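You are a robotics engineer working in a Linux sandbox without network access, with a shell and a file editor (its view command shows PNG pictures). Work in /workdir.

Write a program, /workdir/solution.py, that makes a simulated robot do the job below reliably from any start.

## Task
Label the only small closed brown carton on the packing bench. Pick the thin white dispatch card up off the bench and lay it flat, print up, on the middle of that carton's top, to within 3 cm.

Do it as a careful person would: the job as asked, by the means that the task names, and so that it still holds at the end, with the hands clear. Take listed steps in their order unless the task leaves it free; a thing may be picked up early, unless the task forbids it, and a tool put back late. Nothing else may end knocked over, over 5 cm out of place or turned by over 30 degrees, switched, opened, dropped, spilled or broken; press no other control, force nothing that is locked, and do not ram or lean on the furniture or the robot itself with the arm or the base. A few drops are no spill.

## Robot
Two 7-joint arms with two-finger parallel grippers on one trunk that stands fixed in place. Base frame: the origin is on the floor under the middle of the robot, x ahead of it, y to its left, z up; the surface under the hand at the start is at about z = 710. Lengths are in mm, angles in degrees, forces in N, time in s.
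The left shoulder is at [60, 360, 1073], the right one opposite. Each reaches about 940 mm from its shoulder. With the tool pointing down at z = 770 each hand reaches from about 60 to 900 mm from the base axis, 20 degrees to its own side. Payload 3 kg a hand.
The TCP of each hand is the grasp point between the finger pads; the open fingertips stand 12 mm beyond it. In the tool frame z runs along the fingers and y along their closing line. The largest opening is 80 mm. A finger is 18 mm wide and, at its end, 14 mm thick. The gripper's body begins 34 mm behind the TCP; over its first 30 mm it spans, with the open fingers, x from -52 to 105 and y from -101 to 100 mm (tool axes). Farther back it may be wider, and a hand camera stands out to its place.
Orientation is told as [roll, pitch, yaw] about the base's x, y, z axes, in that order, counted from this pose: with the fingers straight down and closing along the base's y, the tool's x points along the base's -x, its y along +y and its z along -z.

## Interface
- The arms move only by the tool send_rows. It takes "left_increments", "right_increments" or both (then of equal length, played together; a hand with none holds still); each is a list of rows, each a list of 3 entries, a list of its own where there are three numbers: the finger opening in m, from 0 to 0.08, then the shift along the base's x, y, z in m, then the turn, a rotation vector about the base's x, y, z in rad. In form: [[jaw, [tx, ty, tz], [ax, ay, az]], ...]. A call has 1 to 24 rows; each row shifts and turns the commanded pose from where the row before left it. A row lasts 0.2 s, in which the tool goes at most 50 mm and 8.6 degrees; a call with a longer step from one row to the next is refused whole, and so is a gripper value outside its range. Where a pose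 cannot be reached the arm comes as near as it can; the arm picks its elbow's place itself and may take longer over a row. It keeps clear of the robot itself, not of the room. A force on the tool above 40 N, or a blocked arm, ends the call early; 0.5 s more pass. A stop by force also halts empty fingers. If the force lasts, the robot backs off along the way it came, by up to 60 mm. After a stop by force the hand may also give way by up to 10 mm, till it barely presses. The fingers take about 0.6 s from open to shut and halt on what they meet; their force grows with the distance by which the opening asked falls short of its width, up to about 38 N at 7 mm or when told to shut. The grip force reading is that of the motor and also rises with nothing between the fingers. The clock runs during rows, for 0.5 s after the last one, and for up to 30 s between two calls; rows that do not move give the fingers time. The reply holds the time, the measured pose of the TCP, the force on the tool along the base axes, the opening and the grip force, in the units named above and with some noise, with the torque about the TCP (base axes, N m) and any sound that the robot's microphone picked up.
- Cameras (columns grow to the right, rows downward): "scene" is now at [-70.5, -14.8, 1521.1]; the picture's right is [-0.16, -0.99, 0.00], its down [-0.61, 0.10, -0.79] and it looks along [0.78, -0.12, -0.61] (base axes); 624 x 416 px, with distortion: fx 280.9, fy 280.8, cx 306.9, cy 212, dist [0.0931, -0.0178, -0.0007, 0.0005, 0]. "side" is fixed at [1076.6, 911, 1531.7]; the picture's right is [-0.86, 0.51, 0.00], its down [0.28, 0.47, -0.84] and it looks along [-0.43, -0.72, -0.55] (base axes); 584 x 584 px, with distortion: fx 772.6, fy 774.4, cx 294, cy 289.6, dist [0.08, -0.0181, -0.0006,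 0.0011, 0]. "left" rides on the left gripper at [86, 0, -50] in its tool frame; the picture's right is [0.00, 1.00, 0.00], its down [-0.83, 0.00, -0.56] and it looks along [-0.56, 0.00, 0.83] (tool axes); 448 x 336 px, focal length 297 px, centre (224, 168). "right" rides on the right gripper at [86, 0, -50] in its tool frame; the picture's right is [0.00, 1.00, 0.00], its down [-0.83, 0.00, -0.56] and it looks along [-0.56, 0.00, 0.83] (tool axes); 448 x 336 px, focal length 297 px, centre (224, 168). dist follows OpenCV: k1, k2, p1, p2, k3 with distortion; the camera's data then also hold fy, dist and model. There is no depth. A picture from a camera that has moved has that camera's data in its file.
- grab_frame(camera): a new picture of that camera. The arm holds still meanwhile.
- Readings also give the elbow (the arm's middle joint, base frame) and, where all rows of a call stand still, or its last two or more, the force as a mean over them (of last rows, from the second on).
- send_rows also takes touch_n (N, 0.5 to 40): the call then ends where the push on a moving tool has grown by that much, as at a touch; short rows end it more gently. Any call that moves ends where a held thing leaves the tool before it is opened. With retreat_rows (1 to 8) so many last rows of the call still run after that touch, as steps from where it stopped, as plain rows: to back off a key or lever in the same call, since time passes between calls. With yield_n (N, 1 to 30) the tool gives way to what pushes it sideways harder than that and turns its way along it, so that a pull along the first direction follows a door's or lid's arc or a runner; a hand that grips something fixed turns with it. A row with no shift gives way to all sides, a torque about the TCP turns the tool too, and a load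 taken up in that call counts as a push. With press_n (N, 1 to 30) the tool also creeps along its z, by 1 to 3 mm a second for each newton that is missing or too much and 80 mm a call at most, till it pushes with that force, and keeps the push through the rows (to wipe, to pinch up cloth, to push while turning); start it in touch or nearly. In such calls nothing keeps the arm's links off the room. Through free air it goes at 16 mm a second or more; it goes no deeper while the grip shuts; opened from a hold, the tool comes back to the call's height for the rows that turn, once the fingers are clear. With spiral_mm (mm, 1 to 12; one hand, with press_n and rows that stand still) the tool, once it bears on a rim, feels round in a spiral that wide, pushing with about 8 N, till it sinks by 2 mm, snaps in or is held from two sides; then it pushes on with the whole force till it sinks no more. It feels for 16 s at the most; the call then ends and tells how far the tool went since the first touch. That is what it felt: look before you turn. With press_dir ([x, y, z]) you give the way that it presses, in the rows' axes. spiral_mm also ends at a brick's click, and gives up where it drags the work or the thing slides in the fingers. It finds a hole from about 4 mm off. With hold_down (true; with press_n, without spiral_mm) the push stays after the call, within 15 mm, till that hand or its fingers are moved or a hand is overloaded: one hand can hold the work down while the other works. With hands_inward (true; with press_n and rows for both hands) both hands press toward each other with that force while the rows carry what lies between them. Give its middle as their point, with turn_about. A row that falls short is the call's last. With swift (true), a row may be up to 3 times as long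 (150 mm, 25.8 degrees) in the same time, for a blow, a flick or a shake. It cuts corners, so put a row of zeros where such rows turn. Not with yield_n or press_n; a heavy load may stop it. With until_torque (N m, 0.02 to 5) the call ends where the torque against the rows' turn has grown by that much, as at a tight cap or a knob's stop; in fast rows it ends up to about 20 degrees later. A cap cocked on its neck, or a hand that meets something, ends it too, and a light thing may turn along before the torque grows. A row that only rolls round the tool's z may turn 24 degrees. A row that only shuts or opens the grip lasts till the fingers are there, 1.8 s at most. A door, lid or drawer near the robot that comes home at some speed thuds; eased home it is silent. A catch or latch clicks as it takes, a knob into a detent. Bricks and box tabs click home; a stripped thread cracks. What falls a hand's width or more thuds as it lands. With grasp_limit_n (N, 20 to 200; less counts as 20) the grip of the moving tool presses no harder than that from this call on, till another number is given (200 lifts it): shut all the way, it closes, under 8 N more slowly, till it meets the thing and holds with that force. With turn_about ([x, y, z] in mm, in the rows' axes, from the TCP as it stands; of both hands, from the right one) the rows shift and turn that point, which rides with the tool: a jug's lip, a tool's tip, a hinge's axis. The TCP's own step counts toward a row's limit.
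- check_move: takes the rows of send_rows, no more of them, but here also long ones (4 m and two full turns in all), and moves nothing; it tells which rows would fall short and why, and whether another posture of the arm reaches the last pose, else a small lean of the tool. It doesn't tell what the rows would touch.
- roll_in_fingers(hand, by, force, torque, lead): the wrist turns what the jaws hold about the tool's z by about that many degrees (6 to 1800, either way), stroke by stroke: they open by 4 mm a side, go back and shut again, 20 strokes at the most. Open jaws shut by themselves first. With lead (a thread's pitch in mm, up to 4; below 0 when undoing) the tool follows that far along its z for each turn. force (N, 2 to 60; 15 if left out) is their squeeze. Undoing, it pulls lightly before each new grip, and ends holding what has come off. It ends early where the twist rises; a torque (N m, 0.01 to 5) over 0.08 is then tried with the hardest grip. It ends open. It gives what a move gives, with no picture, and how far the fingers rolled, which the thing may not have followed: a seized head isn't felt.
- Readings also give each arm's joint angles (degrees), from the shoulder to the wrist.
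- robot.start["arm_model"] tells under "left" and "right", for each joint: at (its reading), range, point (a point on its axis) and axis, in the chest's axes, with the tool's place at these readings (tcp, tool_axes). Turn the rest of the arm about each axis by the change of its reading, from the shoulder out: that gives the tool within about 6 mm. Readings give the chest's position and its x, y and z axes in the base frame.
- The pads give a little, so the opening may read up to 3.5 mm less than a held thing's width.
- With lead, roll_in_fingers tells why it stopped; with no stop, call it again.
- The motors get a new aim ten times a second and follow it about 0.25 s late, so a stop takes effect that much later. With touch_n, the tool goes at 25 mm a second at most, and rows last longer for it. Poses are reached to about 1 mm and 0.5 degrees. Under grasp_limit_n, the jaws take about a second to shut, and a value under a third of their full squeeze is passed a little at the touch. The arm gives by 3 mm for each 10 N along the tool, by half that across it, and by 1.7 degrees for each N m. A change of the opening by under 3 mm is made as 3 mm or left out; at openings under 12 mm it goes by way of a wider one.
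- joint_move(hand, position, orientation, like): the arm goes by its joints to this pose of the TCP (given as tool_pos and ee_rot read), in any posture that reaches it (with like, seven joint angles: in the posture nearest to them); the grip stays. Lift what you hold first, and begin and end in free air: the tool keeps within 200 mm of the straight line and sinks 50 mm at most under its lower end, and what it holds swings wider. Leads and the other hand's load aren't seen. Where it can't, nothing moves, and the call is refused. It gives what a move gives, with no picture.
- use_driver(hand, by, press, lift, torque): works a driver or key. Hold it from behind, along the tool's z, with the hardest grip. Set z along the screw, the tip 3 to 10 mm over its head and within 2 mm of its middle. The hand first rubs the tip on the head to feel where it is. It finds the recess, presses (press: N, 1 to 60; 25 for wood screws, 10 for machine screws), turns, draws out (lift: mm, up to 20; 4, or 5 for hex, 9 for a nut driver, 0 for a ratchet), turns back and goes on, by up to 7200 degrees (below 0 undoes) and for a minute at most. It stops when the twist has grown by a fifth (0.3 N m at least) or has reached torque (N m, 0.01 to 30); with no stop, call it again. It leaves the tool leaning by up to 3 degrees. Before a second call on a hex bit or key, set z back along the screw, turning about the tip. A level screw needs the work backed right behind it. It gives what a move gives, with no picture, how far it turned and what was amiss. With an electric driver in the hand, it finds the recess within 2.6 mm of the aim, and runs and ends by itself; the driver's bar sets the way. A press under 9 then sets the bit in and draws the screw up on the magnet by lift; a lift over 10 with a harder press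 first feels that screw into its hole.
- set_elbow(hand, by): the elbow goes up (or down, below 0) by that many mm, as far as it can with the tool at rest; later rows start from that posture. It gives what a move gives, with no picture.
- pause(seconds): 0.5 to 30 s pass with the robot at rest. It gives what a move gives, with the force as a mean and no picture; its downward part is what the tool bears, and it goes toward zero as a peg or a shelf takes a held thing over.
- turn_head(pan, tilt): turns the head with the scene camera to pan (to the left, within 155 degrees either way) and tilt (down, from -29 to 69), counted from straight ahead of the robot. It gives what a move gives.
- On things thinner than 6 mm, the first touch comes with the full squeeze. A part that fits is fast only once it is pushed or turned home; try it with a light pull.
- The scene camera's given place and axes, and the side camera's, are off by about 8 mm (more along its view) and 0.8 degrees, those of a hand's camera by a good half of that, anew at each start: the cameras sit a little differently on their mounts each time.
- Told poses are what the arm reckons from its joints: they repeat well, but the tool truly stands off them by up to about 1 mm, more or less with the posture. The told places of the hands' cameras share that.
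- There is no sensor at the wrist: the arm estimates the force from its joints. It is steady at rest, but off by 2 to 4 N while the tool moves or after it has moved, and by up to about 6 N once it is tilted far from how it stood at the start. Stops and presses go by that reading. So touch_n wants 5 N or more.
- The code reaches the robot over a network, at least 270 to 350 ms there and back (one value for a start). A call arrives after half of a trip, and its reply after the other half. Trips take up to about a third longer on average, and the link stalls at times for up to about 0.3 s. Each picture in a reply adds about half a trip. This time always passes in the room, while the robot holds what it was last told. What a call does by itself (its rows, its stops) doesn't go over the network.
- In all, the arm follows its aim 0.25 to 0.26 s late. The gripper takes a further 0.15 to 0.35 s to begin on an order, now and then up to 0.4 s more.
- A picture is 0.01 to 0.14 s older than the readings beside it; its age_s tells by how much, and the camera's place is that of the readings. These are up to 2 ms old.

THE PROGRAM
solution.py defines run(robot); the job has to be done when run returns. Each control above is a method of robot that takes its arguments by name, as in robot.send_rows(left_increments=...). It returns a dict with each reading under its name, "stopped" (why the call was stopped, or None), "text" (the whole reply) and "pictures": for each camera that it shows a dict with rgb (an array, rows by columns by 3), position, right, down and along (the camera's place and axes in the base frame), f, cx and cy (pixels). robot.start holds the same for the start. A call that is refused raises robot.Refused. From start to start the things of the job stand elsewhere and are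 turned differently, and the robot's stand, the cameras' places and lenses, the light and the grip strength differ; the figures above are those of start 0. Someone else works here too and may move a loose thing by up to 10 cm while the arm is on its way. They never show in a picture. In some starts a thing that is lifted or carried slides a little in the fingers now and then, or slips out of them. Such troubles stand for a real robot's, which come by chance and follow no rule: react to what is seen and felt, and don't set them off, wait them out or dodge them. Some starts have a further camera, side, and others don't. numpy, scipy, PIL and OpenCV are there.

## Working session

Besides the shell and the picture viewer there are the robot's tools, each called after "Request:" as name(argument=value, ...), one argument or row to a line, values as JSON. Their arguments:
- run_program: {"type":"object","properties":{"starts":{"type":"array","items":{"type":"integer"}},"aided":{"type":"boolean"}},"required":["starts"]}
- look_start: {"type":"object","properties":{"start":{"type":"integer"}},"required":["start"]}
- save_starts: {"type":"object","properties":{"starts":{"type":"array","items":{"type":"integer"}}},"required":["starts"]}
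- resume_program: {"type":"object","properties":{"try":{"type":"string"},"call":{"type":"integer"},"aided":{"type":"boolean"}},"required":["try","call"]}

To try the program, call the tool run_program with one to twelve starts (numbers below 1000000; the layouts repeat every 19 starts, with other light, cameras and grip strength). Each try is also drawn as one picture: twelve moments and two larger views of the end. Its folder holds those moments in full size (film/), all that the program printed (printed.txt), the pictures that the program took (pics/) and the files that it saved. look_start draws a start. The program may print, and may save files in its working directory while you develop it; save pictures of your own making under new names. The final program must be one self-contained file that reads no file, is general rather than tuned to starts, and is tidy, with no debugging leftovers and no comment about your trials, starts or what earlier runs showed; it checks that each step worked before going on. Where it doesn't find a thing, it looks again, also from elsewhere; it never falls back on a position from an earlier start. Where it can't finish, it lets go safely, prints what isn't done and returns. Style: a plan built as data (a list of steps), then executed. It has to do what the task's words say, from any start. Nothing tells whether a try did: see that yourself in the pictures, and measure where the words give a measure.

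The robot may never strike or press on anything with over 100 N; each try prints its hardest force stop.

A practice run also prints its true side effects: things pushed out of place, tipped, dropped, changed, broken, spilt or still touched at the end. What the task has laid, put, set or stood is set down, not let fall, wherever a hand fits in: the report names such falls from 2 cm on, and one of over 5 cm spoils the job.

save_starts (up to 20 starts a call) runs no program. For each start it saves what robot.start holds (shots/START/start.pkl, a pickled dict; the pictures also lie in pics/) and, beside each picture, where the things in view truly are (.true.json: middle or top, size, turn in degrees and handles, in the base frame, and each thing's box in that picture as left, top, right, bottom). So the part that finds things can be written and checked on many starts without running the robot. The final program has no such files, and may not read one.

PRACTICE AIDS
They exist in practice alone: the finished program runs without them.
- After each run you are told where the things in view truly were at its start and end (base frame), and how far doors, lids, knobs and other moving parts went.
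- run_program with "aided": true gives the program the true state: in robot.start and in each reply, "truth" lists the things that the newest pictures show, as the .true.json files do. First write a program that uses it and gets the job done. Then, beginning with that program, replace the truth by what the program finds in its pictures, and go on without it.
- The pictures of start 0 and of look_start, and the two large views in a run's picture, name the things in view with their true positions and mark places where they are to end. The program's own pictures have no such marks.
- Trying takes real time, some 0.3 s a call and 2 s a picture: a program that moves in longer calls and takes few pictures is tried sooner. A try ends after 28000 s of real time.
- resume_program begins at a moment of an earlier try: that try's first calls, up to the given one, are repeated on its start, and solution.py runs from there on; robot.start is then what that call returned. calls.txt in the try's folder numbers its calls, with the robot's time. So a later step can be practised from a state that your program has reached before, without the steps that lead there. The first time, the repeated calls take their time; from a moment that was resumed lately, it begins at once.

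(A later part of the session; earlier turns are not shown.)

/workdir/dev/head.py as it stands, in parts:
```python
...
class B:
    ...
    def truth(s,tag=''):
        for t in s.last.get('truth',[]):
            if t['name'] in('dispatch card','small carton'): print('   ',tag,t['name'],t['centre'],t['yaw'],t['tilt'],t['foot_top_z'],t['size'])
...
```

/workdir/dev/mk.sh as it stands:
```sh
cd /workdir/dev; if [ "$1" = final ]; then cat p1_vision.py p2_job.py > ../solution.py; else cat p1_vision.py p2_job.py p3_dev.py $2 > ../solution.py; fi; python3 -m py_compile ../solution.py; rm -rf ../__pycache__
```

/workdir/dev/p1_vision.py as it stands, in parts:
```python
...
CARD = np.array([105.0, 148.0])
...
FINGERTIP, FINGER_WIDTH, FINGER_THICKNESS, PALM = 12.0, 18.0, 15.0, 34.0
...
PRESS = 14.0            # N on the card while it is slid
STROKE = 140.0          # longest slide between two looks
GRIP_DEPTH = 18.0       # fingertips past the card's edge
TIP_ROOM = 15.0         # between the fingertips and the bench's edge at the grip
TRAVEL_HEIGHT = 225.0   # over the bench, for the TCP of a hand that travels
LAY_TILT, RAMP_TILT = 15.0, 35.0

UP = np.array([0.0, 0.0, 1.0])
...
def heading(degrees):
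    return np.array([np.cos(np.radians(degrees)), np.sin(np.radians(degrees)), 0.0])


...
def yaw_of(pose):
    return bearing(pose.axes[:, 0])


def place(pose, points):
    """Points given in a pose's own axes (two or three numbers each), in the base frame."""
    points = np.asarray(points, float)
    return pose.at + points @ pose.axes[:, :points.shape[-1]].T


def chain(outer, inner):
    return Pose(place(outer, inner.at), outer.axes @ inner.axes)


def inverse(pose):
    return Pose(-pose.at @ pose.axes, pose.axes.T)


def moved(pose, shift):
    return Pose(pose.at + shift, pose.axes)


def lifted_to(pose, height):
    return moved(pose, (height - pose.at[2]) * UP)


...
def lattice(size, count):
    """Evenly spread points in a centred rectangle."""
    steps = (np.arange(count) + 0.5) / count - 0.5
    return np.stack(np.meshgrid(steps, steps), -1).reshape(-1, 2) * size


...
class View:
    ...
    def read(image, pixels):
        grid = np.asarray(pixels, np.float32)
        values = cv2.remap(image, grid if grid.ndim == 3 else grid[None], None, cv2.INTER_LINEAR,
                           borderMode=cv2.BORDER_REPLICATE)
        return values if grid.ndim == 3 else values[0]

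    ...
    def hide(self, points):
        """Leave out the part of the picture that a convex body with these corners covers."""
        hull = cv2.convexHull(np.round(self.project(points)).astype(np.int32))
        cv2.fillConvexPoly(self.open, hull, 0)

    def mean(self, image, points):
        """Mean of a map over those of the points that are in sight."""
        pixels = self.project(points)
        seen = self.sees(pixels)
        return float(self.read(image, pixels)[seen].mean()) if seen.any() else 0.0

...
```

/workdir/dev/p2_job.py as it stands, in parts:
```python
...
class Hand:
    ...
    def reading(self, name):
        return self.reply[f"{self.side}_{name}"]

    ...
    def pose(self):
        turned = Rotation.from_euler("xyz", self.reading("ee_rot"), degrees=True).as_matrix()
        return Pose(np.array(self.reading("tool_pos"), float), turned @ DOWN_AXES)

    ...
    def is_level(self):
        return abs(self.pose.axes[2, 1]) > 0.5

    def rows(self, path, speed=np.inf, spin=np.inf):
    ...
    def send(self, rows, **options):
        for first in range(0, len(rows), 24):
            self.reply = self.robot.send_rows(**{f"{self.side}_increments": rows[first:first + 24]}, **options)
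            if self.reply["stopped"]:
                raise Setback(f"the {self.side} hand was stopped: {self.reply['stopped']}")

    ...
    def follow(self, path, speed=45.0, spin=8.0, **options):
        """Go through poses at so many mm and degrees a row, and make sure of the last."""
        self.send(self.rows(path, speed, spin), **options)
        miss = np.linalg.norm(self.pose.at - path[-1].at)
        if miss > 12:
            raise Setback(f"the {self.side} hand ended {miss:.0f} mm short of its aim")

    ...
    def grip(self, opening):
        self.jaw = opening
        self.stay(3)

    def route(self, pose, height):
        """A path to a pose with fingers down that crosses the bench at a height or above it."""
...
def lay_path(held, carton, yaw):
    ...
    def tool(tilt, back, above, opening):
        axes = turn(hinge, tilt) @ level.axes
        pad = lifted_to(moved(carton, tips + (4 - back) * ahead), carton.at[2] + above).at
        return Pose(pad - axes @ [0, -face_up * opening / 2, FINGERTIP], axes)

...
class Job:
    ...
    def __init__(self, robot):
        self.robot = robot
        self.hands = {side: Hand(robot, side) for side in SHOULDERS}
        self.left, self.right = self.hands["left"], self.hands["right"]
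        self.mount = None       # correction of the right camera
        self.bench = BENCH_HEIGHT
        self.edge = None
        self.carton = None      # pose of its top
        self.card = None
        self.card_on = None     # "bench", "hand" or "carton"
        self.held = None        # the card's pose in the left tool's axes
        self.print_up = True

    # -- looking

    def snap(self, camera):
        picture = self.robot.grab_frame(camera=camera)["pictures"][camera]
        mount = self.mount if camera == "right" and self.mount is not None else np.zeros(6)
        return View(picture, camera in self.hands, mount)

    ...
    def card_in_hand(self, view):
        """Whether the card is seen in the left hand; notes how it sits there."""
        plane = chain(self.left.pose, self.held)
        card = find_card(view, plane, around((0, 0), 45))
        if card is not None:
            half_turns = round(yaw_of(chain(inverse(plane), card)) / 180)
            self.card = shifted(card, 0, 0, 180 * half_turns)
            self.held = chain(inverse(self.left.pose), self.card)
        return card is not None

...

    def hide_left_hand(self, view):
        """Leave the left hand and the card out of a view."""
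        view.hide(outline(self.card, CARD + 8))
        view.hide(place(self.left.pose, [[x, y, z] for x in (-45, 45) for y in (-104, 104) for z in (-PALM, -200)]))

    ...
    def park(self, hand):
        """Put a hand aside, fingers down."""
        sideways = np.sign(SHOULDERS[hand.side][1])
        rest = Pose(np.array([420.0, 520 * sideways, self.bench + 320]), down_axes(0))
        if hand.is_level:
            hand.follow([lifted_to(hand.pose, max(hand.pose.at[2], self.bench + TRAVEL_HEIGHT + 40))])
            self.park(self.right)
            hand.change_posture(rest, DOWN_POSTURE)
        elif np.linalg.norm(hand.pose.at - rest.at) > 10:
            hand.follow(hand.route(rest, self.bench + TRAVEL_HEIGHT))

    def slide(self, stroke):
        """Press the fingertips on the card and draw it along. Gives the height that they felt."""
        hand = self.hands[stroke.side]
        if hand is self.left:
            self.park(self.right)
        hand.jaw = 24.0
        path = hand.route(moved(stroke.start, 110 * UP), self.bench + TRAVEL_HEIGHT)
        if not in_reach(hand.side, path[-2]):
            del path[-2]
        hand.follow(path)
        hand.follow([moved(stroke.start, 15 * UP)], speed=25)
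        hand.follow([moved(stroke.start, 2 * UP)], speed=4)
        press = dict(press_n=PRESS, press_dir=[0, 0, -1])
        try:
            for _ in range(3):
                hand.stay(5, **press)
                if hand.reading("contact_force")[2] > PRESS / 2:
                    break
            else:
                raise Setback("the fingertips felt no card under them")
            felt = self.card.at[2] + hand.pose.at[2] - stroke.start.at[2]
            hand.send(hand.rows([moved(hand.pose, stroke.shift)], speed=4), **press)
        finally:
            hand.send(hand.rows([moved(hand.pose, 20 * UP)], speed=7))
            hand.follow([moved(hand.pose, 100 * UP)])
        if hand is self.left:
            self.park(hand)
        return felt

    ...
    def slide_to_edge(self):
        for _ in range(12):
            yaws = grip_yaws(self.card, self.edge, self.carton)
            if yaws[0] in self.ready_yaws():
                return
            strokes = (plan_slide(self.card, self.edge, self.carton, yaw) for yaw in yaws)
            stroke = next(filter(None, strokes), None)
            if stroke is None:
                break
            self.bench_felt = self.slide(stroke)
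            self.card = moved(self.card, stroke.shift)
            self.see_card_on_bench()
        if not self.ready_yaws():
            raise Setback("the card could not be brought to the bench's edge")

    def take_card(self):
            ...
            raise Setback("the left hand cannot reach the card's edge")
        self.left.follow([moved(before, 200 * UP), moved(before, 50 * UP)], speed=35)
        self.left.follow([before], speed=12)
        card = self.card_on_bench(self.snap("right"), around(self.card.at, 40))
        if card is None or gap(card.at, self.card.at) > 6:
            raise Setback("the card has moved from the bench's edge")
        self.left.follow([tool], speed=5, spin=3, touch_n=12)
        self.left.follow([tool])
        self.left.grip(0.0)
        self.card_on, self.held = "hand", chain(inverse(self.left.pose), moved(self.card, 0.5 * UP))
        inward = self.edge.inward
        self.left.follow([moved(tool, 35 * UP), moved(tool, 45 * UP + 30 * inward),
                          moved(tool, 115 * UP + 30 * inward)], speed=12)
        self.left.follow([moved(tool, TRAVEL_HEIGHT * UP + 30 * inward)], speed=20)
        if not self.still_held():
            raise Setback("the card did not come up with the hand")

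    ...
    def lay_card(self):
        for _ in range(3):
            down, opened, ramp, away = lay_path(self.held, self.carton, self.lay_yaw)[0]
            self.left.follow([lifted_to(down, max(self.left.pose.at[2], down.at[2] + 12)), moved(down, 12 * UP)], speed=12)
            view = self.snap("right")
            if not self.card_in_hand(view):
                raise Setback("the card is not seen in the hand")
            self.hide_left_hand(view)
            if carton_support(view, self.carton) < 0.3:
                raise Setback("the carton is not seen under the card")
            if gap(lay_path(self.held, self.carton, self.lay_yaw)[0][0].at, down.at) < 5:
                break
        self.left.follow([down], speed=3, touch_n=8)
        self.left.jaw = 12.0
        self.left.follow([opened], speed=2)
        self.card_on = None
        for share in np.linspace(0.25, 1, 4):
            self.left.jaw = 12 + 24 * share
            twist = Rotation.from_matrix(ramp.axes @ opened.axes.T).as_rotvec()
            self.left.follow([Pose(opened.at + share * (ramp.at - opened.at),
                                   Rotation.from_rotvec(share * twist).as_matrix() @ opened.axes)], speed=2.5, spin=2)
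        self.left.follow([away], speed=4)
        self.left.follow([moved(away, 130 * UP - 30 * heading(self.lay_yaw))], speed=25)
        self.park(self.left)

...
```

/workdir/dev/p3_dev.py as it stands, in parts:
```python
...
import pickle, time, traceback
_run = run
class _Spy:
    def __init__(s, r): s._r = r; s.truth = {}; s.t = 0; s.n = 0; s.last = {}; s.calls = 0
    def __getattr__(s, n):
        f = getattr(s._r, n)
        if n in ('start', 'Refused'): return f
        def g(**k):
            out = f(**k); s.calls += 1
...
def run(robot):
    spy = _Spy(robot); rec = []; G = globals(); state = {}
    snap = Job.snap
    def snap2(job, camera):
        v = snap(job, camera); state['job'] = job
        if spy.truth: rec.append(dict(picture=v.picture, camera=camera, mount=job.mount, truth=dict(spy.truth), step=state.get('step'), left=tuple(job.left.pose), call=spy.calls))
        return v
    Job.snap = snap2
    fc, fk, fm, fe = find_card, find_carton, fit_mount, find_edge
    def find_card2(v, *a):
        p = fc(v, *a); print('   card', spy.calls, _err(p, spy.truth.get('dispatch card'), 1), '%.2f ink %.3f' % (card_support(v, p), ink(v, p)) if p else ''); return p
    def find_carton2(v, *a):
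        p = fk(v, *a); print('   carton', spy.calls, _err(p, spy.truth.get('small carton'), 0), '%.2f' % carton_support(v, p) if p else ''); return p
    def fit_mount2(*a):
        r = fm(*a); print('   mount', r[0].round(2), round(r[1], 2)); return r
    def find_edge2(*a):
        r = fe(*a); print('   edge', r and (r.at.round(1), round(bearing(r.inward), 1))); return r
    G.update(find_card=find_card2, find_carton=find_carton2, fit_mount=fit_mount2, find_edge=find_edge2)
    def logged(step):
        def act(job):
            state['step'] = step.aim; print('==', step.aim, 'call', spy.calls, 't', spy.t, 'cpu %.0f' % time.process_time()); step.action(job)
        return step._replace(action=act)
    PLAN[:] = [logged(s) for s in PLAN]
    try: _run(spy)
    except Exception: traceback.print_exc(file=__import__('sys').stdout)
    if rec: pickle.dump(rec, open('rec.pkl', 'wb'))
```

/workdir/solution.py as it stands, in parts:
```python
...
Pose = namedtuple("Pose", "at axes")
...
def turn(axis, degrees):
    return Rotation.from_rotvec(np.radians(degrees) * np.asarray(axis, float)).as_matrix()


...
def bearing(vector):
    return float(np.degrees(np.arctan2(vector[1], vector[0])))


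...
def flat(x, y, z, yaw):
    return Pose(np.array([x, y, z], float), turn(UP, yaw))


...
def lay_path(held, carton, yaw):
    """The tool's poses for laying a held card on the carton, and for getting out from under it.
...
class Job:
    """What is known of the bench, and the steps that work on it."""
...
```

```bash
cd /workdir/dev; python3 - <<'EOF'
import re
p=open('p2_job.py').read()
p=p.replace("""        pad = lifted_to(moved(carton, tips + (4 - back) * ahead), carton.at[2] + above).at""","""        pad = lifted_to(moved(carton, tips + (LAY_LEAD - back) * ahead), carton.at[2] + above).at""")
p=p.replace("""            hand.follow([lifted_to(hand.pose, max(hand.pose.at[2], self.bench + TRAVEL_HEIGHT + 40))])
            self.park(self.right)
""","""            self.park(self.right)
            hand.follow([lifted_to(hand.pose, max(hand.pose.at[2], self.bench + TRAVEL_HEIGHT + 40))])
""")
p=p.replace("""            hand.follow(hand.route(rest, self.bench + TRAVEL_HEIGHT))
""","""            height = max(hand.pose.at[2], self.bench + TRAVEL_HEIGHT)
            routes = [hand.route(rest, height + more) for more in (0, 80, 160)]
            hand.follow(next(filter(hand.can_follow, routes), routes[0]))
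""")
p=p.replace("""        hand.follow([moved(stroke.start, 2 * UP)], speed=4)
        press = dict(press_n=PRESS, press_dir=[0, 0, -1])
        try:
""","""        press = dict(press_n=PRESS, press_dir=[0, 0, -1])
        try:
            if self.card_has_gone(hand):
                return
            hand.follow([moved(stroke.start, 2 * UP)], speed=4)
""")
p=p.replace("""            felt = self.card.at[2] + hand.pose.at[2] - stroke.start.at[2]
""","")
p=p.replace("""**press)
        finally:
            hand.send(hand.rows([moved(hand.pose, 20 * UP)], speed=7))
            hand.follow([moved(hand.pose, 100 * UP)])
        if hand is self.left:
            self.park(hand)
        return felt
""","""**press)
            self.card = moved(self.card, stroke.shift)
        finally:
            hand.send(hand.rows([moved(hand.pose, 20 * UP)], speed=7))
            hand.follow([moved(hand.pose, 100 * UP)])
            if hand is self.left:
                self.park(hand)
""")
p=p.replace(""" Gives the height that they felt.""","")
p=p.replace("""            self.bench_felt = self.slide(stroke)
            self.card = moved(self.card, stroke.shift)
""","""            self.slide(stroke)
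""")
p=p.replace("""    def hide_left_hand(self, view):""","""    def card_has_gone(self, hand):
        \"\"\"Whether a hand that hovers over the card sees wood where the card should lie.\"\"\"
        view = self.snap(hand.side)
        view.hide(place(hand.pose, [[x, y, z] for z, wide in ((FINGERTIP + 2, 30), (-PALM, 48))
                                    for x in (-13, 13) for y in (-wide, wide)]))
        share = view.mean(view.warm, place(self.card, lattice(CARD - 14, 16)))
        print("   wood share %.3f" % share)
        return share > 0.1

    def hide_left_hand(self, view):""")
p=p.replace("""        self.left.follow([moved(away, 130 * UP - 30 * heading(self.lay_yaw))], speed=25)
""","""        self.park(self.right)
        self.left.follow([moved(away, 130 * UP - 30 * heading(self.lay_yaw))], speed=25)
""")
p=p.replace("""        self.left.grip(0.0)
""","""        self.left.grip(0.0)
        print("   grip", self.left.reading("finger_force"), self.left.reading("gripper_width"))
""")
p=p.replace("""        if card is not None:
            half_turns = round(yaw_of(chain(inverse(plane), card)) / 180)
""","""        print("   in hand", self.left.reading("finger_force"), self.left.reading("gripper_width"), card and chain(inverse(plane), card).at.round(1))
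        if card is not None:
            half_turns = round(yaw_of(chain(inverse(plane), card)) / 180)
""")
p=p.replace("""        self.print_up = True
""","""        self.print_up = True
        self.lay_yaw = None
""")
p=p.replace("return abs(self.pose.axes[2, 1]) > 0.5","return abs(self.pose.axes[2, 1]) > 0.3")
open('p2_job.py','w').write(p)
v=open('p1_vision.py').read()
v=v.replace("LAY_TILT, RAMP_TILT = 15.0, 35.0","LAY_TILT, RAMP_TILT = 15.0, 48.0\nLAY_LEAD = 6.0          # the card creeps back by about this much as the jaws open")
v=v.replace("GRIP_DEPTH = 18.0 ","GRIP_DEPTH = 17.0 ")
open('p1_vision.py','w').write(v)
EOF
sh mk.sh dev
```

```text
(no output)
```

Request:
run_program(
  starts=[0,2,3,4,5,6],
  aided=true,
)

```text
start 0: the program ran to its end; ended at 155 s after 94 calls; force stops 0; side effects: none; picture: runs/017_start0/film.png
truly, at the start (base frame, mm): dispatch card middle [700.0, -362.0, 710.0], turned -90.0 degrees; small carton middle [646.0, 277.0, 755.0], turned -119.0 degrees
truly, at the end (base frame, mm): dispatch card middle [642.0, 269.0, 801.0], turned -27.0 degrees; small carton middle [646.0, 277.0, 755.0], turned -119.0 degrees; packing carton front flap middle [920.0, 365.0, 870.0], turned to 6.0 degrees (shut -90.0, open 60.0); packing carton right flap middle [980.0, 280.0, 866.0], turned to 5.0 degrees (shut -90.0, open 60.0)
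truly, parts that move: packing carton front flap turns from -90 (shut) to 60 (open) degrees: 6 at the start, 6 to 6 on the way, 6 at the end; packing carton right flap turns from -90 (shut) to 60 (open) degrees: 5 at the start, 5 to 5 on the way, 5 at the end; packing carton left flap turns from -90 (shut) to 60 (open) degrees: 7 at the start, 7 to 7 on the way, 7 at the end; packing carton back flap turns from -90 (shut) to 60 (open) degrees: 4 at the start, 4 to 4 on the way, 4 at the end
 yaw -0.1 1.00 ink 0.100
   card 12 true [700.0, -362.0, 710.0] -90.0 tilt 0 err 3.2 0.8 0.0 yaw -0.1 1.00 ink 0.103
   card 15 true [700.0, -362.0, 710.0] -90.0 tilt 0 err 1.3 -2.2 0.0 yaw -0.1 1.00 ink 0.084
   card 18 true [700.0, -362.0, 710.0] -90.0 tilt 0 err -1.7 -2.1 0.0 yaw -0.2 1.00 ink 0.100
   mount [ 3.03 -0.71 -0.7  -0.03 -0.01 -0.02] 0.09
== find the bench's front edge call 18 t 23.0 cpu 2
   edge (array([519.8,   2.5, 710. ]), 1.0)
   edge (array([ 549.5, -189.6,  710. ]), 0.2)
== find the carton and the card call 23 t 30.9 cpu 2
   carton 25 true [646.0, 277.0, 755.0] -119.0 tilt 0 err -14.2 -2.2 0.0 yaw 1.1 1.00
   carton 28 true [646.0, 277.0, 755.0] -119.0 tilt 0 err 1.9 -1.1 0.0 yaw 2.3 0.87
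   card 28 None (true [700.0, -362.0, 710.0] -90.0 tilt 0) 
   card 31 true [700.0, -362.0, 710.0] -90.0 tilt 0 err 0.1 0.2 0.0 yaw -0.0 1.00 ink 0.102
== slide the card over the bench's edge call 31 t 43.5 cpu 3
   wood share 0.442
   card 39 true [641.0, -315.0, 710.0] -86.0 tilt 0 err 0.5 -0.1 0.0 yaw -0.5 1.00 ink 0.103
   card 42 true [641.0, -315.0, 710.0] -86.0 tilt 0 err 0.2 0.2 0.0 yaw -0.4 1.00 ink 0.100
   wood share 0.000
   card 53 true [573.0, -260.0, 710.0] -87.0 tilt 0 err -0.0 0.4 0.0 yaw 0.2 1.00 ink 0.099
== take the card by its faces call 53 t 80.4 cpu 5
   card 62 true [573.0, -260.0, 710.0] -87.0 tilt 0 err 0.1 0.4 0.0 yaw 0.2 1.00 ink 0.098
   grip 38.0 0.0
   card 70 true [603.0, -261.0, 936.0] -87.0 tilt 0 err 0.3 0.8 -0.4 yaw -0.2 0.98 ink 0.100
   in hand 37.5 0.0 [0.  0.2 0. ]
== carry the card to the carton call 70 t 108.1 cpu 5
   card 77 true [649.0, 278.0, 924.0] -27.0 tilt 15 err 0.7 0.1 -0.6 yaw -0.4 0.75 ink 0.046
   in hand 37.4 0.0 [ 0.1 -1.3  0. ]
   carton 77 true [646.0, 277.0, 755.0] -119.0 tilt 0 err -1.9 0.2 0.0 yaw 0.3 0.81
== lay the card down call 77 t 120.5 cpu 6
   card 79 true [649.0, 281.0, 830.0] -26.0 tilt 15 err 0.8 0.0 -0.8 yaw -0.7 0.73 ink 0.046
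   in hand 37.9 0.0 [ 0.5  0.1 -0. ]
== check the result call 91 t 149.4 cpu 6
   card 94 true [642.0, 269.0, 801.0] -27.0 tilt 0 err -0.5 0.6 0.0 yaw -0.3 1.00 ink 0.094
solution.py:298: RuntimeWarning: Mean of empty slice.
  return float(marks[view.sees(pixels)].mean())
  ret = ret.dtype.type(ret / rcount)
offset 8.90277873589331 7.951698005649767 nan 0.5123655974283406

start 2: the program ran to its end; ended at 159 s after 97 calls; force stops 0; side effects: none; picture: runs/017_start2/film.png
truly, at the start (base frame, mm): dispatch card middle [724.0, -344.0, 710.0], turned -90.0 degrees; small carton middle [750.0, 36.0, 755.0], turned -11.0 degrees; packing carton front flap middle [970.0, 315.0, 870.0], turned to 6.0 degrees (shut -90.0, open 60.0)
truly, at the end (base frame, mm): dispatch card middle [759.0, 30.0, 801.0], turned -103.0 degrees; small carton middle [750.0, 36.0, 755.0], turned -11.0 degrees
truly, parts that move: packing carton front flap turns from -90 (shut) to 60 (open) degrees: 6 at the start, 6 to 6 on the way, 6 at the end; packing carton right flap turns from -90 (shut) to 60 (open) degrees: 5 at the start, 5 to 5 on the way, 5 at the end
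rue [724.0, -344.0, 710.0] -90.0 tilt 0 err 8.5 -3.6 0.0 yaw 0.2 1.00 ink 0.091
   card 15 true [724.0, -344.0, 710.0] -90.0 tilt 0 err -1.9 -10.1 0.0 yaw 0.1 1.00 ink 0.048
   card 18 true [724.0, -344.0, 710.0] -90.0 tilt 0 err -8.1 -2.4 0.0 yaw 0.1 1.00 ink 0.082
   mount [ 6.4   0.67  6.49 -0.24  0.34 -0.2 ] 0.16
== find the bench's front edge call 18 t 23.9 cpu 2
   edge (array([545.7,  62.1, 710. ]), 1.4)
   edge (array([ 599.8, -183.6,  710. ]), 0.8)
   edge (array([600.6, -83.5, 710. ]), 0.3)
== find the carton and the card call 26 t 35.0 cpu 2
   carton 28 true [750.0, 36.0, 755.0] -11.0 tilt 0 err -42.6 -5.6 0.0 yaw 4.5 1.00
   carton 31 true [750.0, 36.0, 755.0] -11.0 tilt 0 err -2.2 -0.9 0.0 yaw -2.3 0.76
   card 31 None (true [724.0, -344.0, 710.0] -90.0 tilt 0) 
   card 34 true [724.0, -344.0, 710.0] -90.0 tilt 0 err 0.3 0.4 0.0 yaw 0.3 1.00 ink 0.081
== slide the card over the bench's edge call 34 t 44.8 cpu 3
   wood share 0.529
   card 42 true [724.0, -289.0, 710.0] -90.0 tilt 0 err -0.3 -0.3 0.0 yaw 0.3 1.00 ink 0.077
   card 45 true [724.0, -289.0, 710.0] -90.0 tilt 0 err 0.1 0.2 0.0 yaw 0.4 1.00 ink 0.081
   wood share 0.000
   card 57 true [627.0, -231.0, 710.0] -91.0 tilt 0 err 0.3 0.9 0.0 yaw 0.9 1.00 ink 0.082
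== take the card by its faces call 57 t 84.9 cpu 4
   card 66 true [627.0, -231.0, 710.0] -91.0 tilt 0 err 0.6 0.4 0.0 yaw 0.9 1.00 ink 0.082
   grip 23.1 0.0
   card 74 true [658.0, -231.0, 937.0] -90.0 tilt 0 err 0.4 1.4 -1.3 yaw 0.3 0.98 ink 0.087
   in hand 23.1 0.0 [ 0.2 -0.2  0. ]
== carry the card to the carton call 74 t 115.2 cpu 5
   card 80 true [753.0, 32.0, 923.0] -104.0 tilt 15 err 0.0 1.1 -1.0 yaw 0.5 0.96 ink 0.083
   in hand 23.1 0.0 [ 0.5 -0.6  0. ]
   carton 80 true [750.0, 36.0, 755.0] -11.0 tilt 0 err 2.5 2.7 0.0 yaw -1.8 0.87
== lay the card down call 80 t 123.8 cpu 5
   card 82 true [752.0, 33.0, 830.0] -104.0 tilt 15 err 0.8 0.7 -0.4 yaw 0.4 0.96 ink 0.080
   in hand 22.6 0.0 [ 0.2 -0.6  0. ]
== check the result call 94 t 154.2 cpu 6
   card 97 true [759.0, 30.0, 801.0] -103.0 tilt 0 err 0.1 1.2 0.0 yaw 0.5 1.00 ink 0.086
solution.py:298: RuntimeWarning: Mean of empty slice.
  return float(marks[view.sees(pixels)].mean())
  ret = ret.dtype.type(ret / rcount)
offset 12.022878694974501 8.852542007868825 nan 0.7628130243994348

start 3: the program ran to its end; ended at 179 s after 127 calls; force stops 0; side effects: dispatch card is still touched; dispatch card doesn't lie flat; picture: runs/017_start3/film.png
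truly, at the start (base frame, mm): dispatch card middle [706.0, -275.0, 710.0], turned -90.0 degrees; small carton middle [581.0, 304.0, 755.0], turned -136.0 degrees; packing carton front flap middle [870.0, 365.0, 870.0], turned to 6.0 degrees (shut -90.0, open 60.0); packing carton right flap middle [930.0, 280.0, 866.0], turned to 5.0 degrees (shut -90.0, open 60.0); packing carton left flap middle [930.0, 450.0, 866.0], turned to 7.0 degrees (shut -90.0, open 60.0); packing carton middle [930.0, 365.0, 773.0], turned -90.0 degrees; packing carton back flap middle [989.0, 365.0, 870.0], turned to 4.0 degrees (shut -90.0, open 60.0)
truly, at the end (base frame, mm): dispatch card middle [602.0, 314.0, 923.0], turned -48.0 degrees; small carton middle [581.0, 304.0, 755.0], turned -136.0 degrees; packing carton front flap middle [870.0, 365.0, 870.0], turned to 6.0 degrees (shut -90.0, open 60.0); packing carton right flap middle [930.0, 280.0, 866.0], turned to 5.0 degrees (shut -90.0, open 60.0); packing carton left flap middle [930.0, 450.0, 866.0], turned to 7.0 degrees (shut -90.0, open 60.0); packing carton middle [930.0, 365.0, 773.0], turned -90.0 degrees; packing carton back flap middle [989.0, 365.0, 870.0], turned to 4.0 degrees (shut -90.0, open 60.0)
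truly, parts that move: packing carton front flap turns from -90 (shut) to 60 (open) degrees: 6 at the start, 6 to 6 on the way, 6 at the end; packing carton right flap turns from -90 (shut) to 60 (open) degrees: 5 at the start, 5 to 5 on the way, 5 at the end; packing carton left flap turns from -90 (shut) to 60 (open) degrees: 7 at the start, 7 to 7 on the way, 7 at the end; packing carton back flap turns from -90 (shut) to 60 (open) degrees: 4 at the start, 4 to 4 on the way, 4 at the end; sheet end turns from -120 (shut) to 120 (open) degrees: 0 at the start, 0 to 0 on the way, 0 at the end
k] 89 right hand would fall short: row 2, 3 (row 2: the arm would meet the other arm; short by 19.0 mm and 6.0 degrees; no clear posture reaches the last pose from here; it doe
   carton 92 None (true [581.0, 304.0, 755.0] -136.0 tilt 0) 
   carton 94 None (true [581.0, 304.0, 755.0] -136.0 tilt 0) 
   carton 96 None (true [581.0, 304.0, 755.0] -136.0 tilt 0) 
   carton 99 None (true [581.0, 304.0, 755.0] -136.0 tilt 0) 
   carton 102 true [581.0, 304.0, 755.0] -136.0 tilt 0 err 1.8 6.1 0.0 yaw -0.6 0.83
   carton 105 None (true [581.0, 304.0, 755.0] -136.0 tilt 0) 
   [check] 106 right hand would fall short: row 2, 3 (row 2: the arm would meet the other arm; short by 62.0 mm and 19.0 degrees; no clear posture reaches the last pose from here; it do
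   [check] 107 right hand would fall short: row 2, 3 (row 2: the arm would meet the other arm; short by 89.0 mm and 28.0 degrees; no clear posture reaches the last pose from here)
   carton 110 None (true [581.0, 304.0, 755.0] -136.0 tilt 0) 
   carton 113 None (true [581.0, 304.0, 755.0] -136.0 tilt 0) 
   carton 116 true [581.0, 304.0, 755.0] -136.0 tilt 0 err 345.1 41.5 0.0 yaw -37.9 0.64
   carton 119 None (true [581.0, 304.0, 755.0] -136.0 tilt 0) 
   carton 122 None (true [581.0, 304.0, 755.0] -136.0 tilt 0) 
   carton 123 None (true [581.0, 304.0, 755.0] -136.0 tilt 0) 
Could not carry the card to the carton: the small carton was not found
== find the carton and the card call 123 t 172.5 cpu 11
   card 127 true [602.0, 314.0, 923.0] -48.0 tilt 15 err 0.8 4.2 -1.2 yaw 0.4 0.88 ink 0.046
   in hand 31.9 0.0 [1.3 0.  0. ]
== carry the card to the carton call 127 t 178.9 cpu 11
Traceback (most recent call last):
  File "solution.py", line 1091, in run
    try: _run(spy)
         ~~~~^^^^^
  File "solution.py", line 1035, in run
    step.action(job)
    ~~~~~~~~~~~^^^^^
  File "solution.py", line 1088, in act
    state['step'] = step.aim; print('==', step.aim, 'call', spy.calls, 't', spy.t, 'cpu %.0f' % time.process_time()); step.action(job)
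                                                                                                                      ~~~~~~~~~~~^^^^^
  File "solution.py", line 953, in carry_card
    for _, yaw in lay_options(self.held, self.carton)[:30:2]:
                  ~~~~~~~~~~~^^^^^^^^^^^^^^^^^^^^^^^^
  File "solution.py", line 611, in lay_options
    ahead = outward("left", carton.at)
                            ^^^^^^^^^
AttributeError: 'NoneType' object has no attribute 'at'

start 4: the program ran to its end; ended at 127 s after 82 calls; force stops 0; side effects: none; picture: runs/017_start4/film.png
truly, at the start (base frame, mm): dispatch card middle [582.0, 82.0, 710.0], turned -90.0 degrees; small carton middle [802.0, 150.0, 755.0], turned -26.0 degrees; packing carton front flap middle [870.0, 415.0, 870.0], turned to 6.0 degrees (shut -90.0, open 60.0); packing carton right flap middle [930.0, 330.0, 866.0], turned to 5.0 degrees (shut -90.0, open 60.0)
truly, at the end (base frame, mm): dispatch card middle [821.0, 138.0, 801.0], turned -110.0 degrees; small carton middle [802.0, 150.0, 755.0], turned -26.0 degrees; packing carton right flap middle [930.0, 330.0, 866.0], turned to 5.0 degrees (shut -90.0, open 60.0)
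truly, parts that move: packing carton front flap turns from -90 (shut) to 60 (open) degrees: 6 at the start, 6 to 6 on the way, 6 at the end; packing carton right flap turns from -90 (shut) to 60 (open) degrees: 5 at the start, 5 to 5 on the way, 5 at the end; packing carton back flap turns from -90 (shut) to 60 (open) degrees: 4 at the start, 4 to 4 on the way, 4 at the end; packing carton left flap turns from -90 (shut) to 60 (open) degrees: 7 at the start, 7 to 7 on the way, 7 at the end
ew call 0 t 0 cpu 0
== gauge the camera call 4 t 5.6 cpu 0
   card 6 true [582.0, 82.0, 710.0] -90.0 tilt 0 err 15.1 -11.7 0.0 yaw -0.7 1.00 ink 0.000
   card 9 true [582.0, 82.0, 710.0] -90.0 tilt 0 err 2.5 7.4 0.0 yaw -0.6 1.00 ink 0.089
   card 12 true [582.0, 82.0, 710.0] -90.0 tilt 0 err -4.1 6.2 0.0 yaw -0.2 0.97 ink 0.076
   card 15 true [582.0, 82.0, 710.0] -90.0 tilt 0 err 7.3 6.1 0.0 yaw -0.5 1.00 ink 0.047
   card 18 true [582.0, 82.0, 710.0] -90.0 tilt 0 err 6.3 -4.2 0.0 yaw -0.2 1.00 ink 0.072
   mount [ 0.31 -6.51  5.16  0.14  0.31 -0.25] 0.27
== find the bench's front edge call 18 t 23.1 cpu 2
   edge (array([493. ,  21.5, 710. ]), 0.1)
   edge (array([ 499. , -191.9,  710. ]), -0.0)
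== find the carton and the card call 23 t 29.4 cpu 2
   carton 25 true [802.0, 150.0, 755.0] -26.0 tilt 0 err 18.7 -13.5 0.0 yaw -1.6 1.00
   carton 28 true [802.0, 150.0, 755.0] -26.0 tilt 0 err -0.4 -1.3 0.0 yaw 1.9 0.96
   card 28 None (true [582.0, 82.0, 710.0] -90.0 tilt 0) 
   card 31 true [582.0, 82.0, 710.0] -90.0 tilt 0 err -1.4 0.1 0.0 yaw -0.2 1.00 ink 0.087
== slide the card over the bench's edge call 31 t 39.2 cpu 3
   wood share 0.000
   card 42 true [524.0, 82.0, 710.0] -90.0 tilt 0 err -1.3 -0.5 0.0 yaw -0.4 1.00 ink 0.087
== take the card by its faces call 42 t 58.6 cpu 4
   card 51 true [524.0, 82.0, 710.0] -90.0 tilt 0 err -0.9 -0.3 0.0 yaw -0.3 1.00 ink 0.081
   grip 34.6 0.0
   card 59 true [553.0, 83.0, 936.0] -90.0 tilt 0 err -1.1 0.1 -0.3 yaw -0.2 0.95 ink 0.091
   in hand 33.5 0.0 [0.4 0.9 0. ]
== carry the card to the carton call 59 t 85.6 cpu 4
   card 65 true [808.0, 146.0, 923.0] -114.0 tilt 14 err -1.5 -0.1 -0.9 yaw -0.2 0.90 ink 0.096
   in hand 34.2 0.0 [ 0.1 -0.9  0. ]
   carton 65 true [802.0, 150.0, 755.0] -26.0 tilt 0 err -0.1 3.0 0.0 yaw 1.4 0.97
== lay the card down call 65 t 93.0 cpu 5
   card 67 true [806.0, 147.0, 829.0] -114.0 tilt 15 err -0.5 0.0 0.0 yaw -0.2 0.96 ink 0.091
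   in hand 33.9 0.0 [0.1 0.5 0. ]
== check the result call 79 t 121.9 cpu 5
   card 82 true [821.0, 138.0, 801.0] -110.0 tilt 0 err -1.6 0.2 0.0 yaw 0.1 1.00 ink 0.089
solution.py:298: RuntimeWarning: Mean of empty slice.
  return float(marks[view.sees(pixels)].mean())
  ret = ret.dtype.type(ret / rcount)
offset 20.6240524747228 19.200038000999037 nan 0.9717252929631104

start 5: the program ran to its end; ended at 177 s after 102 calls; force stops 0; side effects: none; picture: runs/017_start5/film.png
truly, at the start (base frame, mm): dispatch card middle [690.0, -177.0, 710.0], turned -90.0 degrees; small carton middle [623.0, 358.0, 755.0], turned 163.0 degrees; packing carton front flap middle [870.0, 365.0, 870.0], turned to 6.0 degrees (shut -90.0, open 60.0); packing carton left flap middle [930.0, 450.0, 866.0], turned to 7.0 degrees (shut -90.0, open 60.0); packing carton right flap middle [930.0, 281.0, 866.0], turned to 5.0 degrees (shut -90.0, open 60.0)
truly, at the end (base frame, mm): dispatch card middle [646.0, 352.0, 801.0], turned -101.0 degrees; small carton middle [623.0, 358.0, 755.0], turned 163.0 degrees; packing carton front flap middle [870.0, 365.0, 870.0], turned to 6.0 degrees (shut -90.0, open 60.0); packing carton right flap middle [930.0, 281.0, 866.0], turned to 5.0 degrees (shut -90.0, open 60.0)
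truly, parts that move: packing carton front flap turns from -90 (shut) to 60 (open) degrees: 6 at the start, 6 to 6 on the way, 6 at the end; packing carton left flap turns from -90 (shut) to 60 (open) degrees: 7 at the start, 7 to 7 on the way, 7 at the end; packing carton right flap turns from -90 (shut) to 60 (open) degrees: 5 at the start, 5 to 5 on the way, 5 at the end; packing carton back flap turns from -90 (shut) to 60 (open) degrees: 4 at the start, 4 to 4 on the way, 4 at the end; parcel scale tare button slides from 0 (shut) to 2 (open) mm: -0 at the start, -0 to -0 on the way, -0 at the end
0 ink 0.114
   card 15 true [690.0, -177.0, 710.0] -90.0 tilt 0 err -1.7 1.9 0.0 yaw 0.4 1.00 ink 0.081
   card 18 true [690.0, -177.0, 710.0] -90.0 tilt 0 err 0.7 3.2 0.0 yaw 0.5 1.00 ink 0.102
   mount [-1.08  1.32  4.83  0.08 -0.14 -0.02] 0.16
== find the bench's front edge call 18 t 23.9 cpu 2
   edge (array([498. , -53.9, 710. ]), 1.6)
   edge (array([ 501.6, -186. ,  710. ]), 0.5)
== find the carton and the card call 23 t 31.6 cpu 2
   carton 25 true [623.0, 358.0, 755.0] 163.0 tilt 0 err 14.0 12.1 0.0 yaw -0.7 1.00
   carton 28 None (true [623.0, 358.0, 755.0] 163.0 tilt 0) 
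   carton 31 None (true [623.0, 358.0, 755.0] 163.0 tilt 0) 
   carton 33 true [623.0, 358.0, 755.0] 163.0 tilt 0 err 12.6 15.4 0.0 yaw -0.6 1.00
   carton 36 true [623.0, 358.0, 755.0] 163.0 tilt 0 err 3.2 0.2 0.0 yaw 0.7 0.75
   card 36 None (true [690.0, -177.0, 710.0] -90.0 tilt 0) 
   card 39 true [690.0, -177.0, 710.0] -90.0 tilt 0 err 0.8 0.9 0.0 yaw 0.5 1.00 ink 0.110
== slide the card over the bench's edge call 39 t 55.0 cpu 4
   wood share 0.000
   card 50 true [609.0, -168.0, 710.0] -90.0 tilt 0 err 1.3 0.3 0.0 yaw 0.1 1.00 ink 0.110
   wood share 0.000
   card 61 true [524.0, -169.0, 710.0] -90.0 tilt 0 err 0.5 0.9 0.0 yaw 0.1 1.00 ink 0.108
== take the card by its faces call 61 t 98.8 cpu 5
   card 70 true [524.0, -169.0, 710.0] -90.0 tilt 0 err 0.9 0.3 0.0 yaw -0.1 1.00 ink 0.102
   grip 35.4 0.0
   card 78 true [554.0, -168.0, 935.0] -90.0 tilt 0 err 1.0 -0.2 0.1 yaw 0.1 0.93 ink 0.115
   in hand 35.6 0.0 [ 0.5 -1.1  0. ]
== carry the card to the carton call 78 t 127.5 cpu 6
   card 85 true [629.0, 358.0, 923.0] -104.0 tilt 15 err -0.0 0.1 -0.6 yaw 0.0 0.94 ink 0.126
   in hand 35.3 0.0 [-0.7  0.5 -0. ]
   carton 85 true [623.0, 358.0, 755.0] 163.0 tilt 0 err 1.4 3.3 0.0 yaw 1.7 0.82
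== lay the card down call 85 t 140.4 cpu 6
   card 87 true [631.0, 357.0, 829.0] -104.0 tilt 15 err 0.5 0.4 0.2 yaw 0.7 0.94 ink 0.120
   in hand 35.0 0.0 [0.3 0.5 0. ]
== check the result call 99 t 171.1 cpu 7
   card 102 true [646.0, 352.0, 801.0] -101.0 tilt 0 err -0.1 1.0 0.0 yaw 0.8 1.00 ink 0.108
solution.py:298: RuntimeWarning: Mean of empty slice.
  return float(marks[view.sees(pixels)].mean())
  ret = ret.dtype.type(ret / rcount)
offset 20.39307635718627 20.818995523605825 nan 0.8723635876365889

start 6: the program ran to its end; ended at 157 s after 95 calls; force stops 0; side effects: none; picture: runs/017_start6/film.png
truly, at the start (base frame, mm): dispatch card middle [763.0, -286.0, 710.0], turned -90.0 degrees; small carton middle [786.0, 55.0, 755.0], turned -159.0 degrees
truly, at the end (base frame, mm): dispatch card middle [796.0, 64.0, 801.0], turned -70.0 degrees; small carton middle [786.0, 55.0, 755.0], turned -159.0 degrees
truly, parts that move: sheet end turns from -120 (shut) to 120 (open) degrees: 0 at the start, 0 to 0 on the way, 0 at the end; packing carton right flap turns from -90 (shut) to 60 (open) degrees: 5 at the start, 5 to 5 on the way, 5 at the end; packing carton front flap turns from -90 (shut) to 60 (open) degrees: 6 at the start, 6 to 6 on the way, 6 at the end
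0 yaw -0.8 1.00 ink 0.000
   card 9 true [763.0, -286.0, 710.0] -90.0 tilt 0 err 1.3 1.7 0.0 yaw -0.2 1.00 ink 0.062
   card 12 true [763.0, -286.0, 710.0] -90.0 tilt 0 err -1.3 2.6 0.0 yaw -0.3 1.00 ink 0.073
   card 15 true [763.0, -286.0, 710.0] -90.0 tilt 0 err 3.2 1.2 0.0 yaw -0.2 1.00 ink 0.025
   card 18 true [763.0, -286.0, 710.0] -90.0 tilt 0 err 1.2 -0.9 0.0 yaw -0.2 1.00 ink 0.057
   mount [ 0.08 -4.22  9.11 -0.09  0.02 -0.05] 0.23
== find the bench's front edge call 18 t 23.3 cpu 2
   edge (array([539.1, -39.5, 710. ]), 0.2)
   edge (array([ 550.5, -187.6,  710. ]), 0.1)
== find the carton and the card call 23 t 31.0 cpu 2
   carton 25 true [786.0, 55.0, 755.0] -159.0 tilt 0 err 10.5 7.3 0.0 yaw -1.1 1.00
   carton 28 true [786.0, 55.0, 755.0] -159.0 tilt 0 err -4.0 0.5 0.0 yaw 0.4 0.75
   card 28 None (true [763.0, -286.0, 710.0] -90.0 tilt 0) 
   card 31 true [763.0, -286.0, 710.0] -90.0 tilt 0 err -0.4 0.5 0.0 yaw -0.1 1.00 ink 0.063
== slide the card over the bench's edge call 31 t 41.3 cpu 3
   wood share 0.000
   card 43 true [670.0, -276.0, 710.0] -90.0 tilt 0 err -0.4 0.3 0.0 yaw -0.0 1.00 ink 0.064
   wood share 0.000
   card 55 true [575.0, -255.0, 710.0] -90.0 tilt 0 err -1.1 0.1 0.0 yaw 0.1 1.00 ink 0.063
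== take the card by its faces call 55 t 86.9 cpu 4
   card 64 true [575.0, -255.0, 710.0] -90.0 tilt 0 err 0.0 0.4 0.0 yaw -0.2 1.00 ink 0.067
   grip 25.4 0.0
   card 72 true [606.0, -255.0, 937.0] -89.0 tilt 0 err -0.1 -0.0 -0.4 yaw -0.5 0.96 ink 0.068
   in hand 25.2 0.0 [1.2 0.1 0. ]
== carry the card to the carton call 72 t 114.4 cpu 5
   card 78 true [786.0, 57.0, 923.0] -69.0 tilt 15 err 0.4 -2.0 -0.8 yaw -0.6 0.92 ink 0.061
   in hand 25.9 0.0 [-0.2 -2.   0. ]
   carton 78 true [786.0, 55.0, 755.0] -159.0 tilt 0 err -2.0 2.2 0.0 yaw -0.0 0.65
== lay the card down call 78 t 123.6 cpu 6
   card 80 true [787.0, 58.0, 830.0] -69.0 tilt 15 err 0.1 -1.0 0.4 yaw -0.5 1.00 ink 0.050
   in hand 25.1 0.0 [-0.1  0.6  0. ]
== check the result call 92 t 151.7 cpu 6
   card 95 true [796.0, 64.0, 801.0] -70.0 tilt 0 err -1.0 -0.6 0.0 yaw 0.0 1.00 ink 0.061
solution.py:298: RuntimeWarning: Mean of empty slice.
  return float(marks[view.sees(pixels)].mean())
  ret = ret.dtype.type(ret / rcount)
offset 15.208738627341331 11.00981615299574 nan 0.8814708396891671
```

```bash
cd /workdir; python3 - <<'EOF'
p=open('dev/p3_dev.py').read()
p=p.replace("_run = run\n","""_run = run
import builtins
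_log = []
def print(*a, **k):
    line = ' '.join(map(str, a)); _log.append(line)
    if line.startswith(('Could', 'Not', 'Done', '!')): builtins.print(line[:200])
""")
p=p.replace("except Exception: traceback.print_exc(file=__import__('sys').stdout)","except Exception: print('!' + traceback.format_exc()[-190:]); _log.append(traceback.format_exc())\n    open('log.txt', 'w').write('\\n'.join(_log) + '\\n')")
open('dev/p3_dev.py','w').write(p)
EOF
cat > dev/x_lay.py <<'EOF'

print = builtins.print
LAY_LEAD = -3.0
def run(robot):
    spy = _Spy(robot); job = Job(spy)
    def T(tag):
        job.snap('right'); t = spy.truth['dispatch card']; L = job.left; k = spy.truth['small carton']
        d = np.array(t['centre']) - k['centre']; h = heading(bearing(L.pose.axes[:, 2]))
        print(tag, 'along %.0f side %.0f' % (d @ h, d @ np.cross(UP, h)), t['yaw'], t['tilt'], t['foot_top_z'], '| tcp %.0f' % ((L.pose.at - k['centre']) @ h), L.pose.at[2], 'w', L.reading('gripper_width'), 'pitch', round(np.degrees(np.arcsin(-L.pose.axes[2,2]))))
    self = job; job.left.jaw = 0.0
    T('start')
    k = spy.truth['small carton']; c = spy.truth['dispatch card']
    job.carton = flat(*k['centre'][:2], 801, k['yaw'])
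    yaw = bearing(job.left.pose.axes[:, 2])
    card = Pose(np.array(c['centre'], float), turn(np.cross(UP, heading(yaw)), 15) @ turn(UP, c['yaw'] + 90))
    job.held = chain(inverse(job.left.pose), card)
    job.lay_yaw = yaw
    down, opened, ramp, away = lay_path(self.held, self.carton, self.lay_yaw)[0]
    self.left.follow([down], speed=3, touch_n=8); T('down')
    self.left.jaw = 12.0
    self.left.follow([opened], speed=2); T('opened')
    for share in np.linspace(0.25, 1, 4):
        self.left.jaw = 12 + 24 * share
        twist = Rotation.from_matrix(ramp.axes @ opened.axes.T).as_rotvec()
        self.left.follow([Pose(opened.at + share * (ramp.at - opened.at),
                               Rotation.from_rotvec(share * twist).as_matrix() @ opened.axes)], speed=2.5, spin=2); T('ramp')
    for s in (0.15, 0.3, 1):
        self.left.follow([Pose(ramp.at + s * (away.at - ramp.at), away.axes)], speed=4); T('away')
EOF
sh dev/mk.sh dev x_lay.py; sed -i 's/^LAY_LEAD = -3.0$/LAY_LEAD = -3.0/' solution.py
```

```text
(no output)
```

Request:
resume_program(
  try="runs/017_start4",
  call=67,
  aided=true,
)

```text
start 4: the program ran to its end; ended at 116 s after 19 calls; force stops 0; side effects: none; picture: runs/018_start4/film.png
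truly, at the start (base frame, mm): dispatch card middle [582.0, 82.0, 710.0], turned -90.0 degrees; small carton middle [802.0, 150.0, 755.0], turned -26.0 degrees; packing carton front flap middle [870.0, 415.0, 870.0], turned to 6.0 degrees (shut -90.0, open 60.0); packing carton right flap middle [930.0, 330.0, 866.0], turned to 5.0 degrees (shut -90.0, open 60.0)
truly, at the end (base frame, mm): dispatch card middle [810.0, 151.0, 801.0], turned -114.0 degrees; small carton middle [802.0, 150.0, 755.0], turned -26.0 degrees; packing carton right flap middle [930.0, 330.0, 866.0], turned to 5.0 degrees (shut -90.0, open 60.0); packing carton front flap middle [870.0, 415.0, 870.0], turned to 6.0 degrees (shut -90.0, open 60.0); packing carton middle [930.0, 415.0, 773.0], turned -90.0 degrees; packing carton back flap middle [989.0, 415.0, 870.0], turned to 4.0 degrees (shut -90.0, open 60.0); packing carton left flap middle [930.0, 500.0, 866.0], turned to 7.0 degrees (shut -90.0, open 60.0)
truly, parts that move: packing carton front flap turns from -90 (shut) to 60 (open) degrees: 6 at the start, 6 to 6 on the way, 6 at the end; packing carton right flap turns from -90 (shut) to 60 (open) degrees: 5 at the start, 5 to 5 on the way, 5 at the end; packing carton back flap turns from -90 (shut) to 60 (open) degrees: 4 at the start, 4 to 4 on the way, 4 at the end; packing carton left flap turns from -90 (shut) to 60 (open) degrees: 7 at the start, 7 to 7 on the way, 7 at the end
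start along 4 side -3 -114.0 15 [816.0, 843.0] | tcp -46 841.7 w 0.0 pitch 14
down along -3 side 1 -114.0 15 [804.0, 832.0] | tcp -54 830.0 w 0.0 pitch 14
opened along -3 side 1 -114.0 17 [801.0, 832.0] | tcp -52 835.3 w 12.0 pitch 14
ramp along -2 side 2 -113.0 16 [801.0, 830.0] | tcp -50 836.1 w 18.0 pitch 22
ramp along -0 side 2 -114.0 15 [801.0, 828.0] | tcp -48 837.0 w 24.0 pitch 29
ramp along 2 side 2 -115.0 14 [801.0, 826.0] | tcp -46 837.1 w 30.0 pitch 37
ramp along 8 side 0 -115.0 10 [800.0, 819.0] | tcp -43 837.3 w 36.0 pitch 44
away along 8 side 0 -114.0 0 [801.0, 801.0] | tcp -50 837.3 w 36.0 pitch 44
away along 8 side 0 -114.0 0 [801.0, 801.0] | tcp -55 837.0 w 36.0 pitch 44
away along 8 side 0 -114.0 0 [801.0, 801.0] | tcp -84 837.1 w 36.0 pitch 44
```

Request:
resume_program(
  try="runs/017_start2",
  call=82,
  aided=true,
)

```text
start 2: the program ran to its end; ended at 150 s after 19 calls; force stops 0; side effects: none; picture: runs/019_start2/film.png
truly, at the start (base frame, mm): dispatch card middle [724.0, -344.0, 710.0], turned -90.0 degrees; small carton middle [750.0, 36.0, 755.0], turned -11.0 degrees; packing carton front flap middle [970.0, 315.0, 870.0], turned to 6.0 degrees (shut -90.0, open 60.0)
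truly, at the end (base frame, mm): dispatch card middle [760.0, 34.0, 801.0], turned -103.0 degrees; small carton middle [750.0, 36.0, 755.0], turned -11.0 degrees; packing carton front flap middle [970.0, 315.0, 870.0], turned to 6.0 degrees (shut -90.0, open 60.0); packing carton right flap middle [1030.0, 230.0, 866.0], turned to 5.0 degrees (shut -90.0, open 60.0)
truly, parts that move: packing carton front flap turns from -90 (shut) to 60 (open) degrees: 6 at the start, 6 to 6 on the way, 6 at the end; packing carton right flap turns from -90 (shut) to 60 (open) degrees: 5 at the start, 5 to 5 on the way, 5 at the end
start along 3 side -2 -104.0 15 [817.0, 844.0] | tcp -44 842.1 w 0.0 pitch 15
down along -4 side -1 -104.0 15 [804.0, 832.0] | tcp -50 829.4 w 0.0 pitch 15
opened along -3 side 0 -104.0 17 [801.0, 831.0] | tcp -48 834.7 w 12.0 pitch 15
ramp along -4 side -1 -104.0 16 [801.0, 830.0] | tcp -47 835.9 w 18.0 pitch 23
ramp along -2 side -0 -103.0 15 [801.0, 829.0] | tcp -43 836.5 w 24.0 pitch 32
ramp along -1 side -1 -103.0 14 [801.0, 827.0] | tcp -42 837.4 w 30.0 pitch 40
ramp along 7 side -0 -102.0 10 [800.0, 819.0] | tcp -39 838.5 w 36.0 pitch 48
away along 10 side 0 -103.0 0 [801.0, 801.0] | tcp -45 837.7 w 36.0 pitch 48
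away along 10 side 0 -103.0 0 [801.0, 801.0] | tcp -53 837.6 w 36.0 pitch 48
away along 10 side 0 -103.0 0 [801.0, 801.0] | tcp -85 837.5 w 36.0 pitch 48
```

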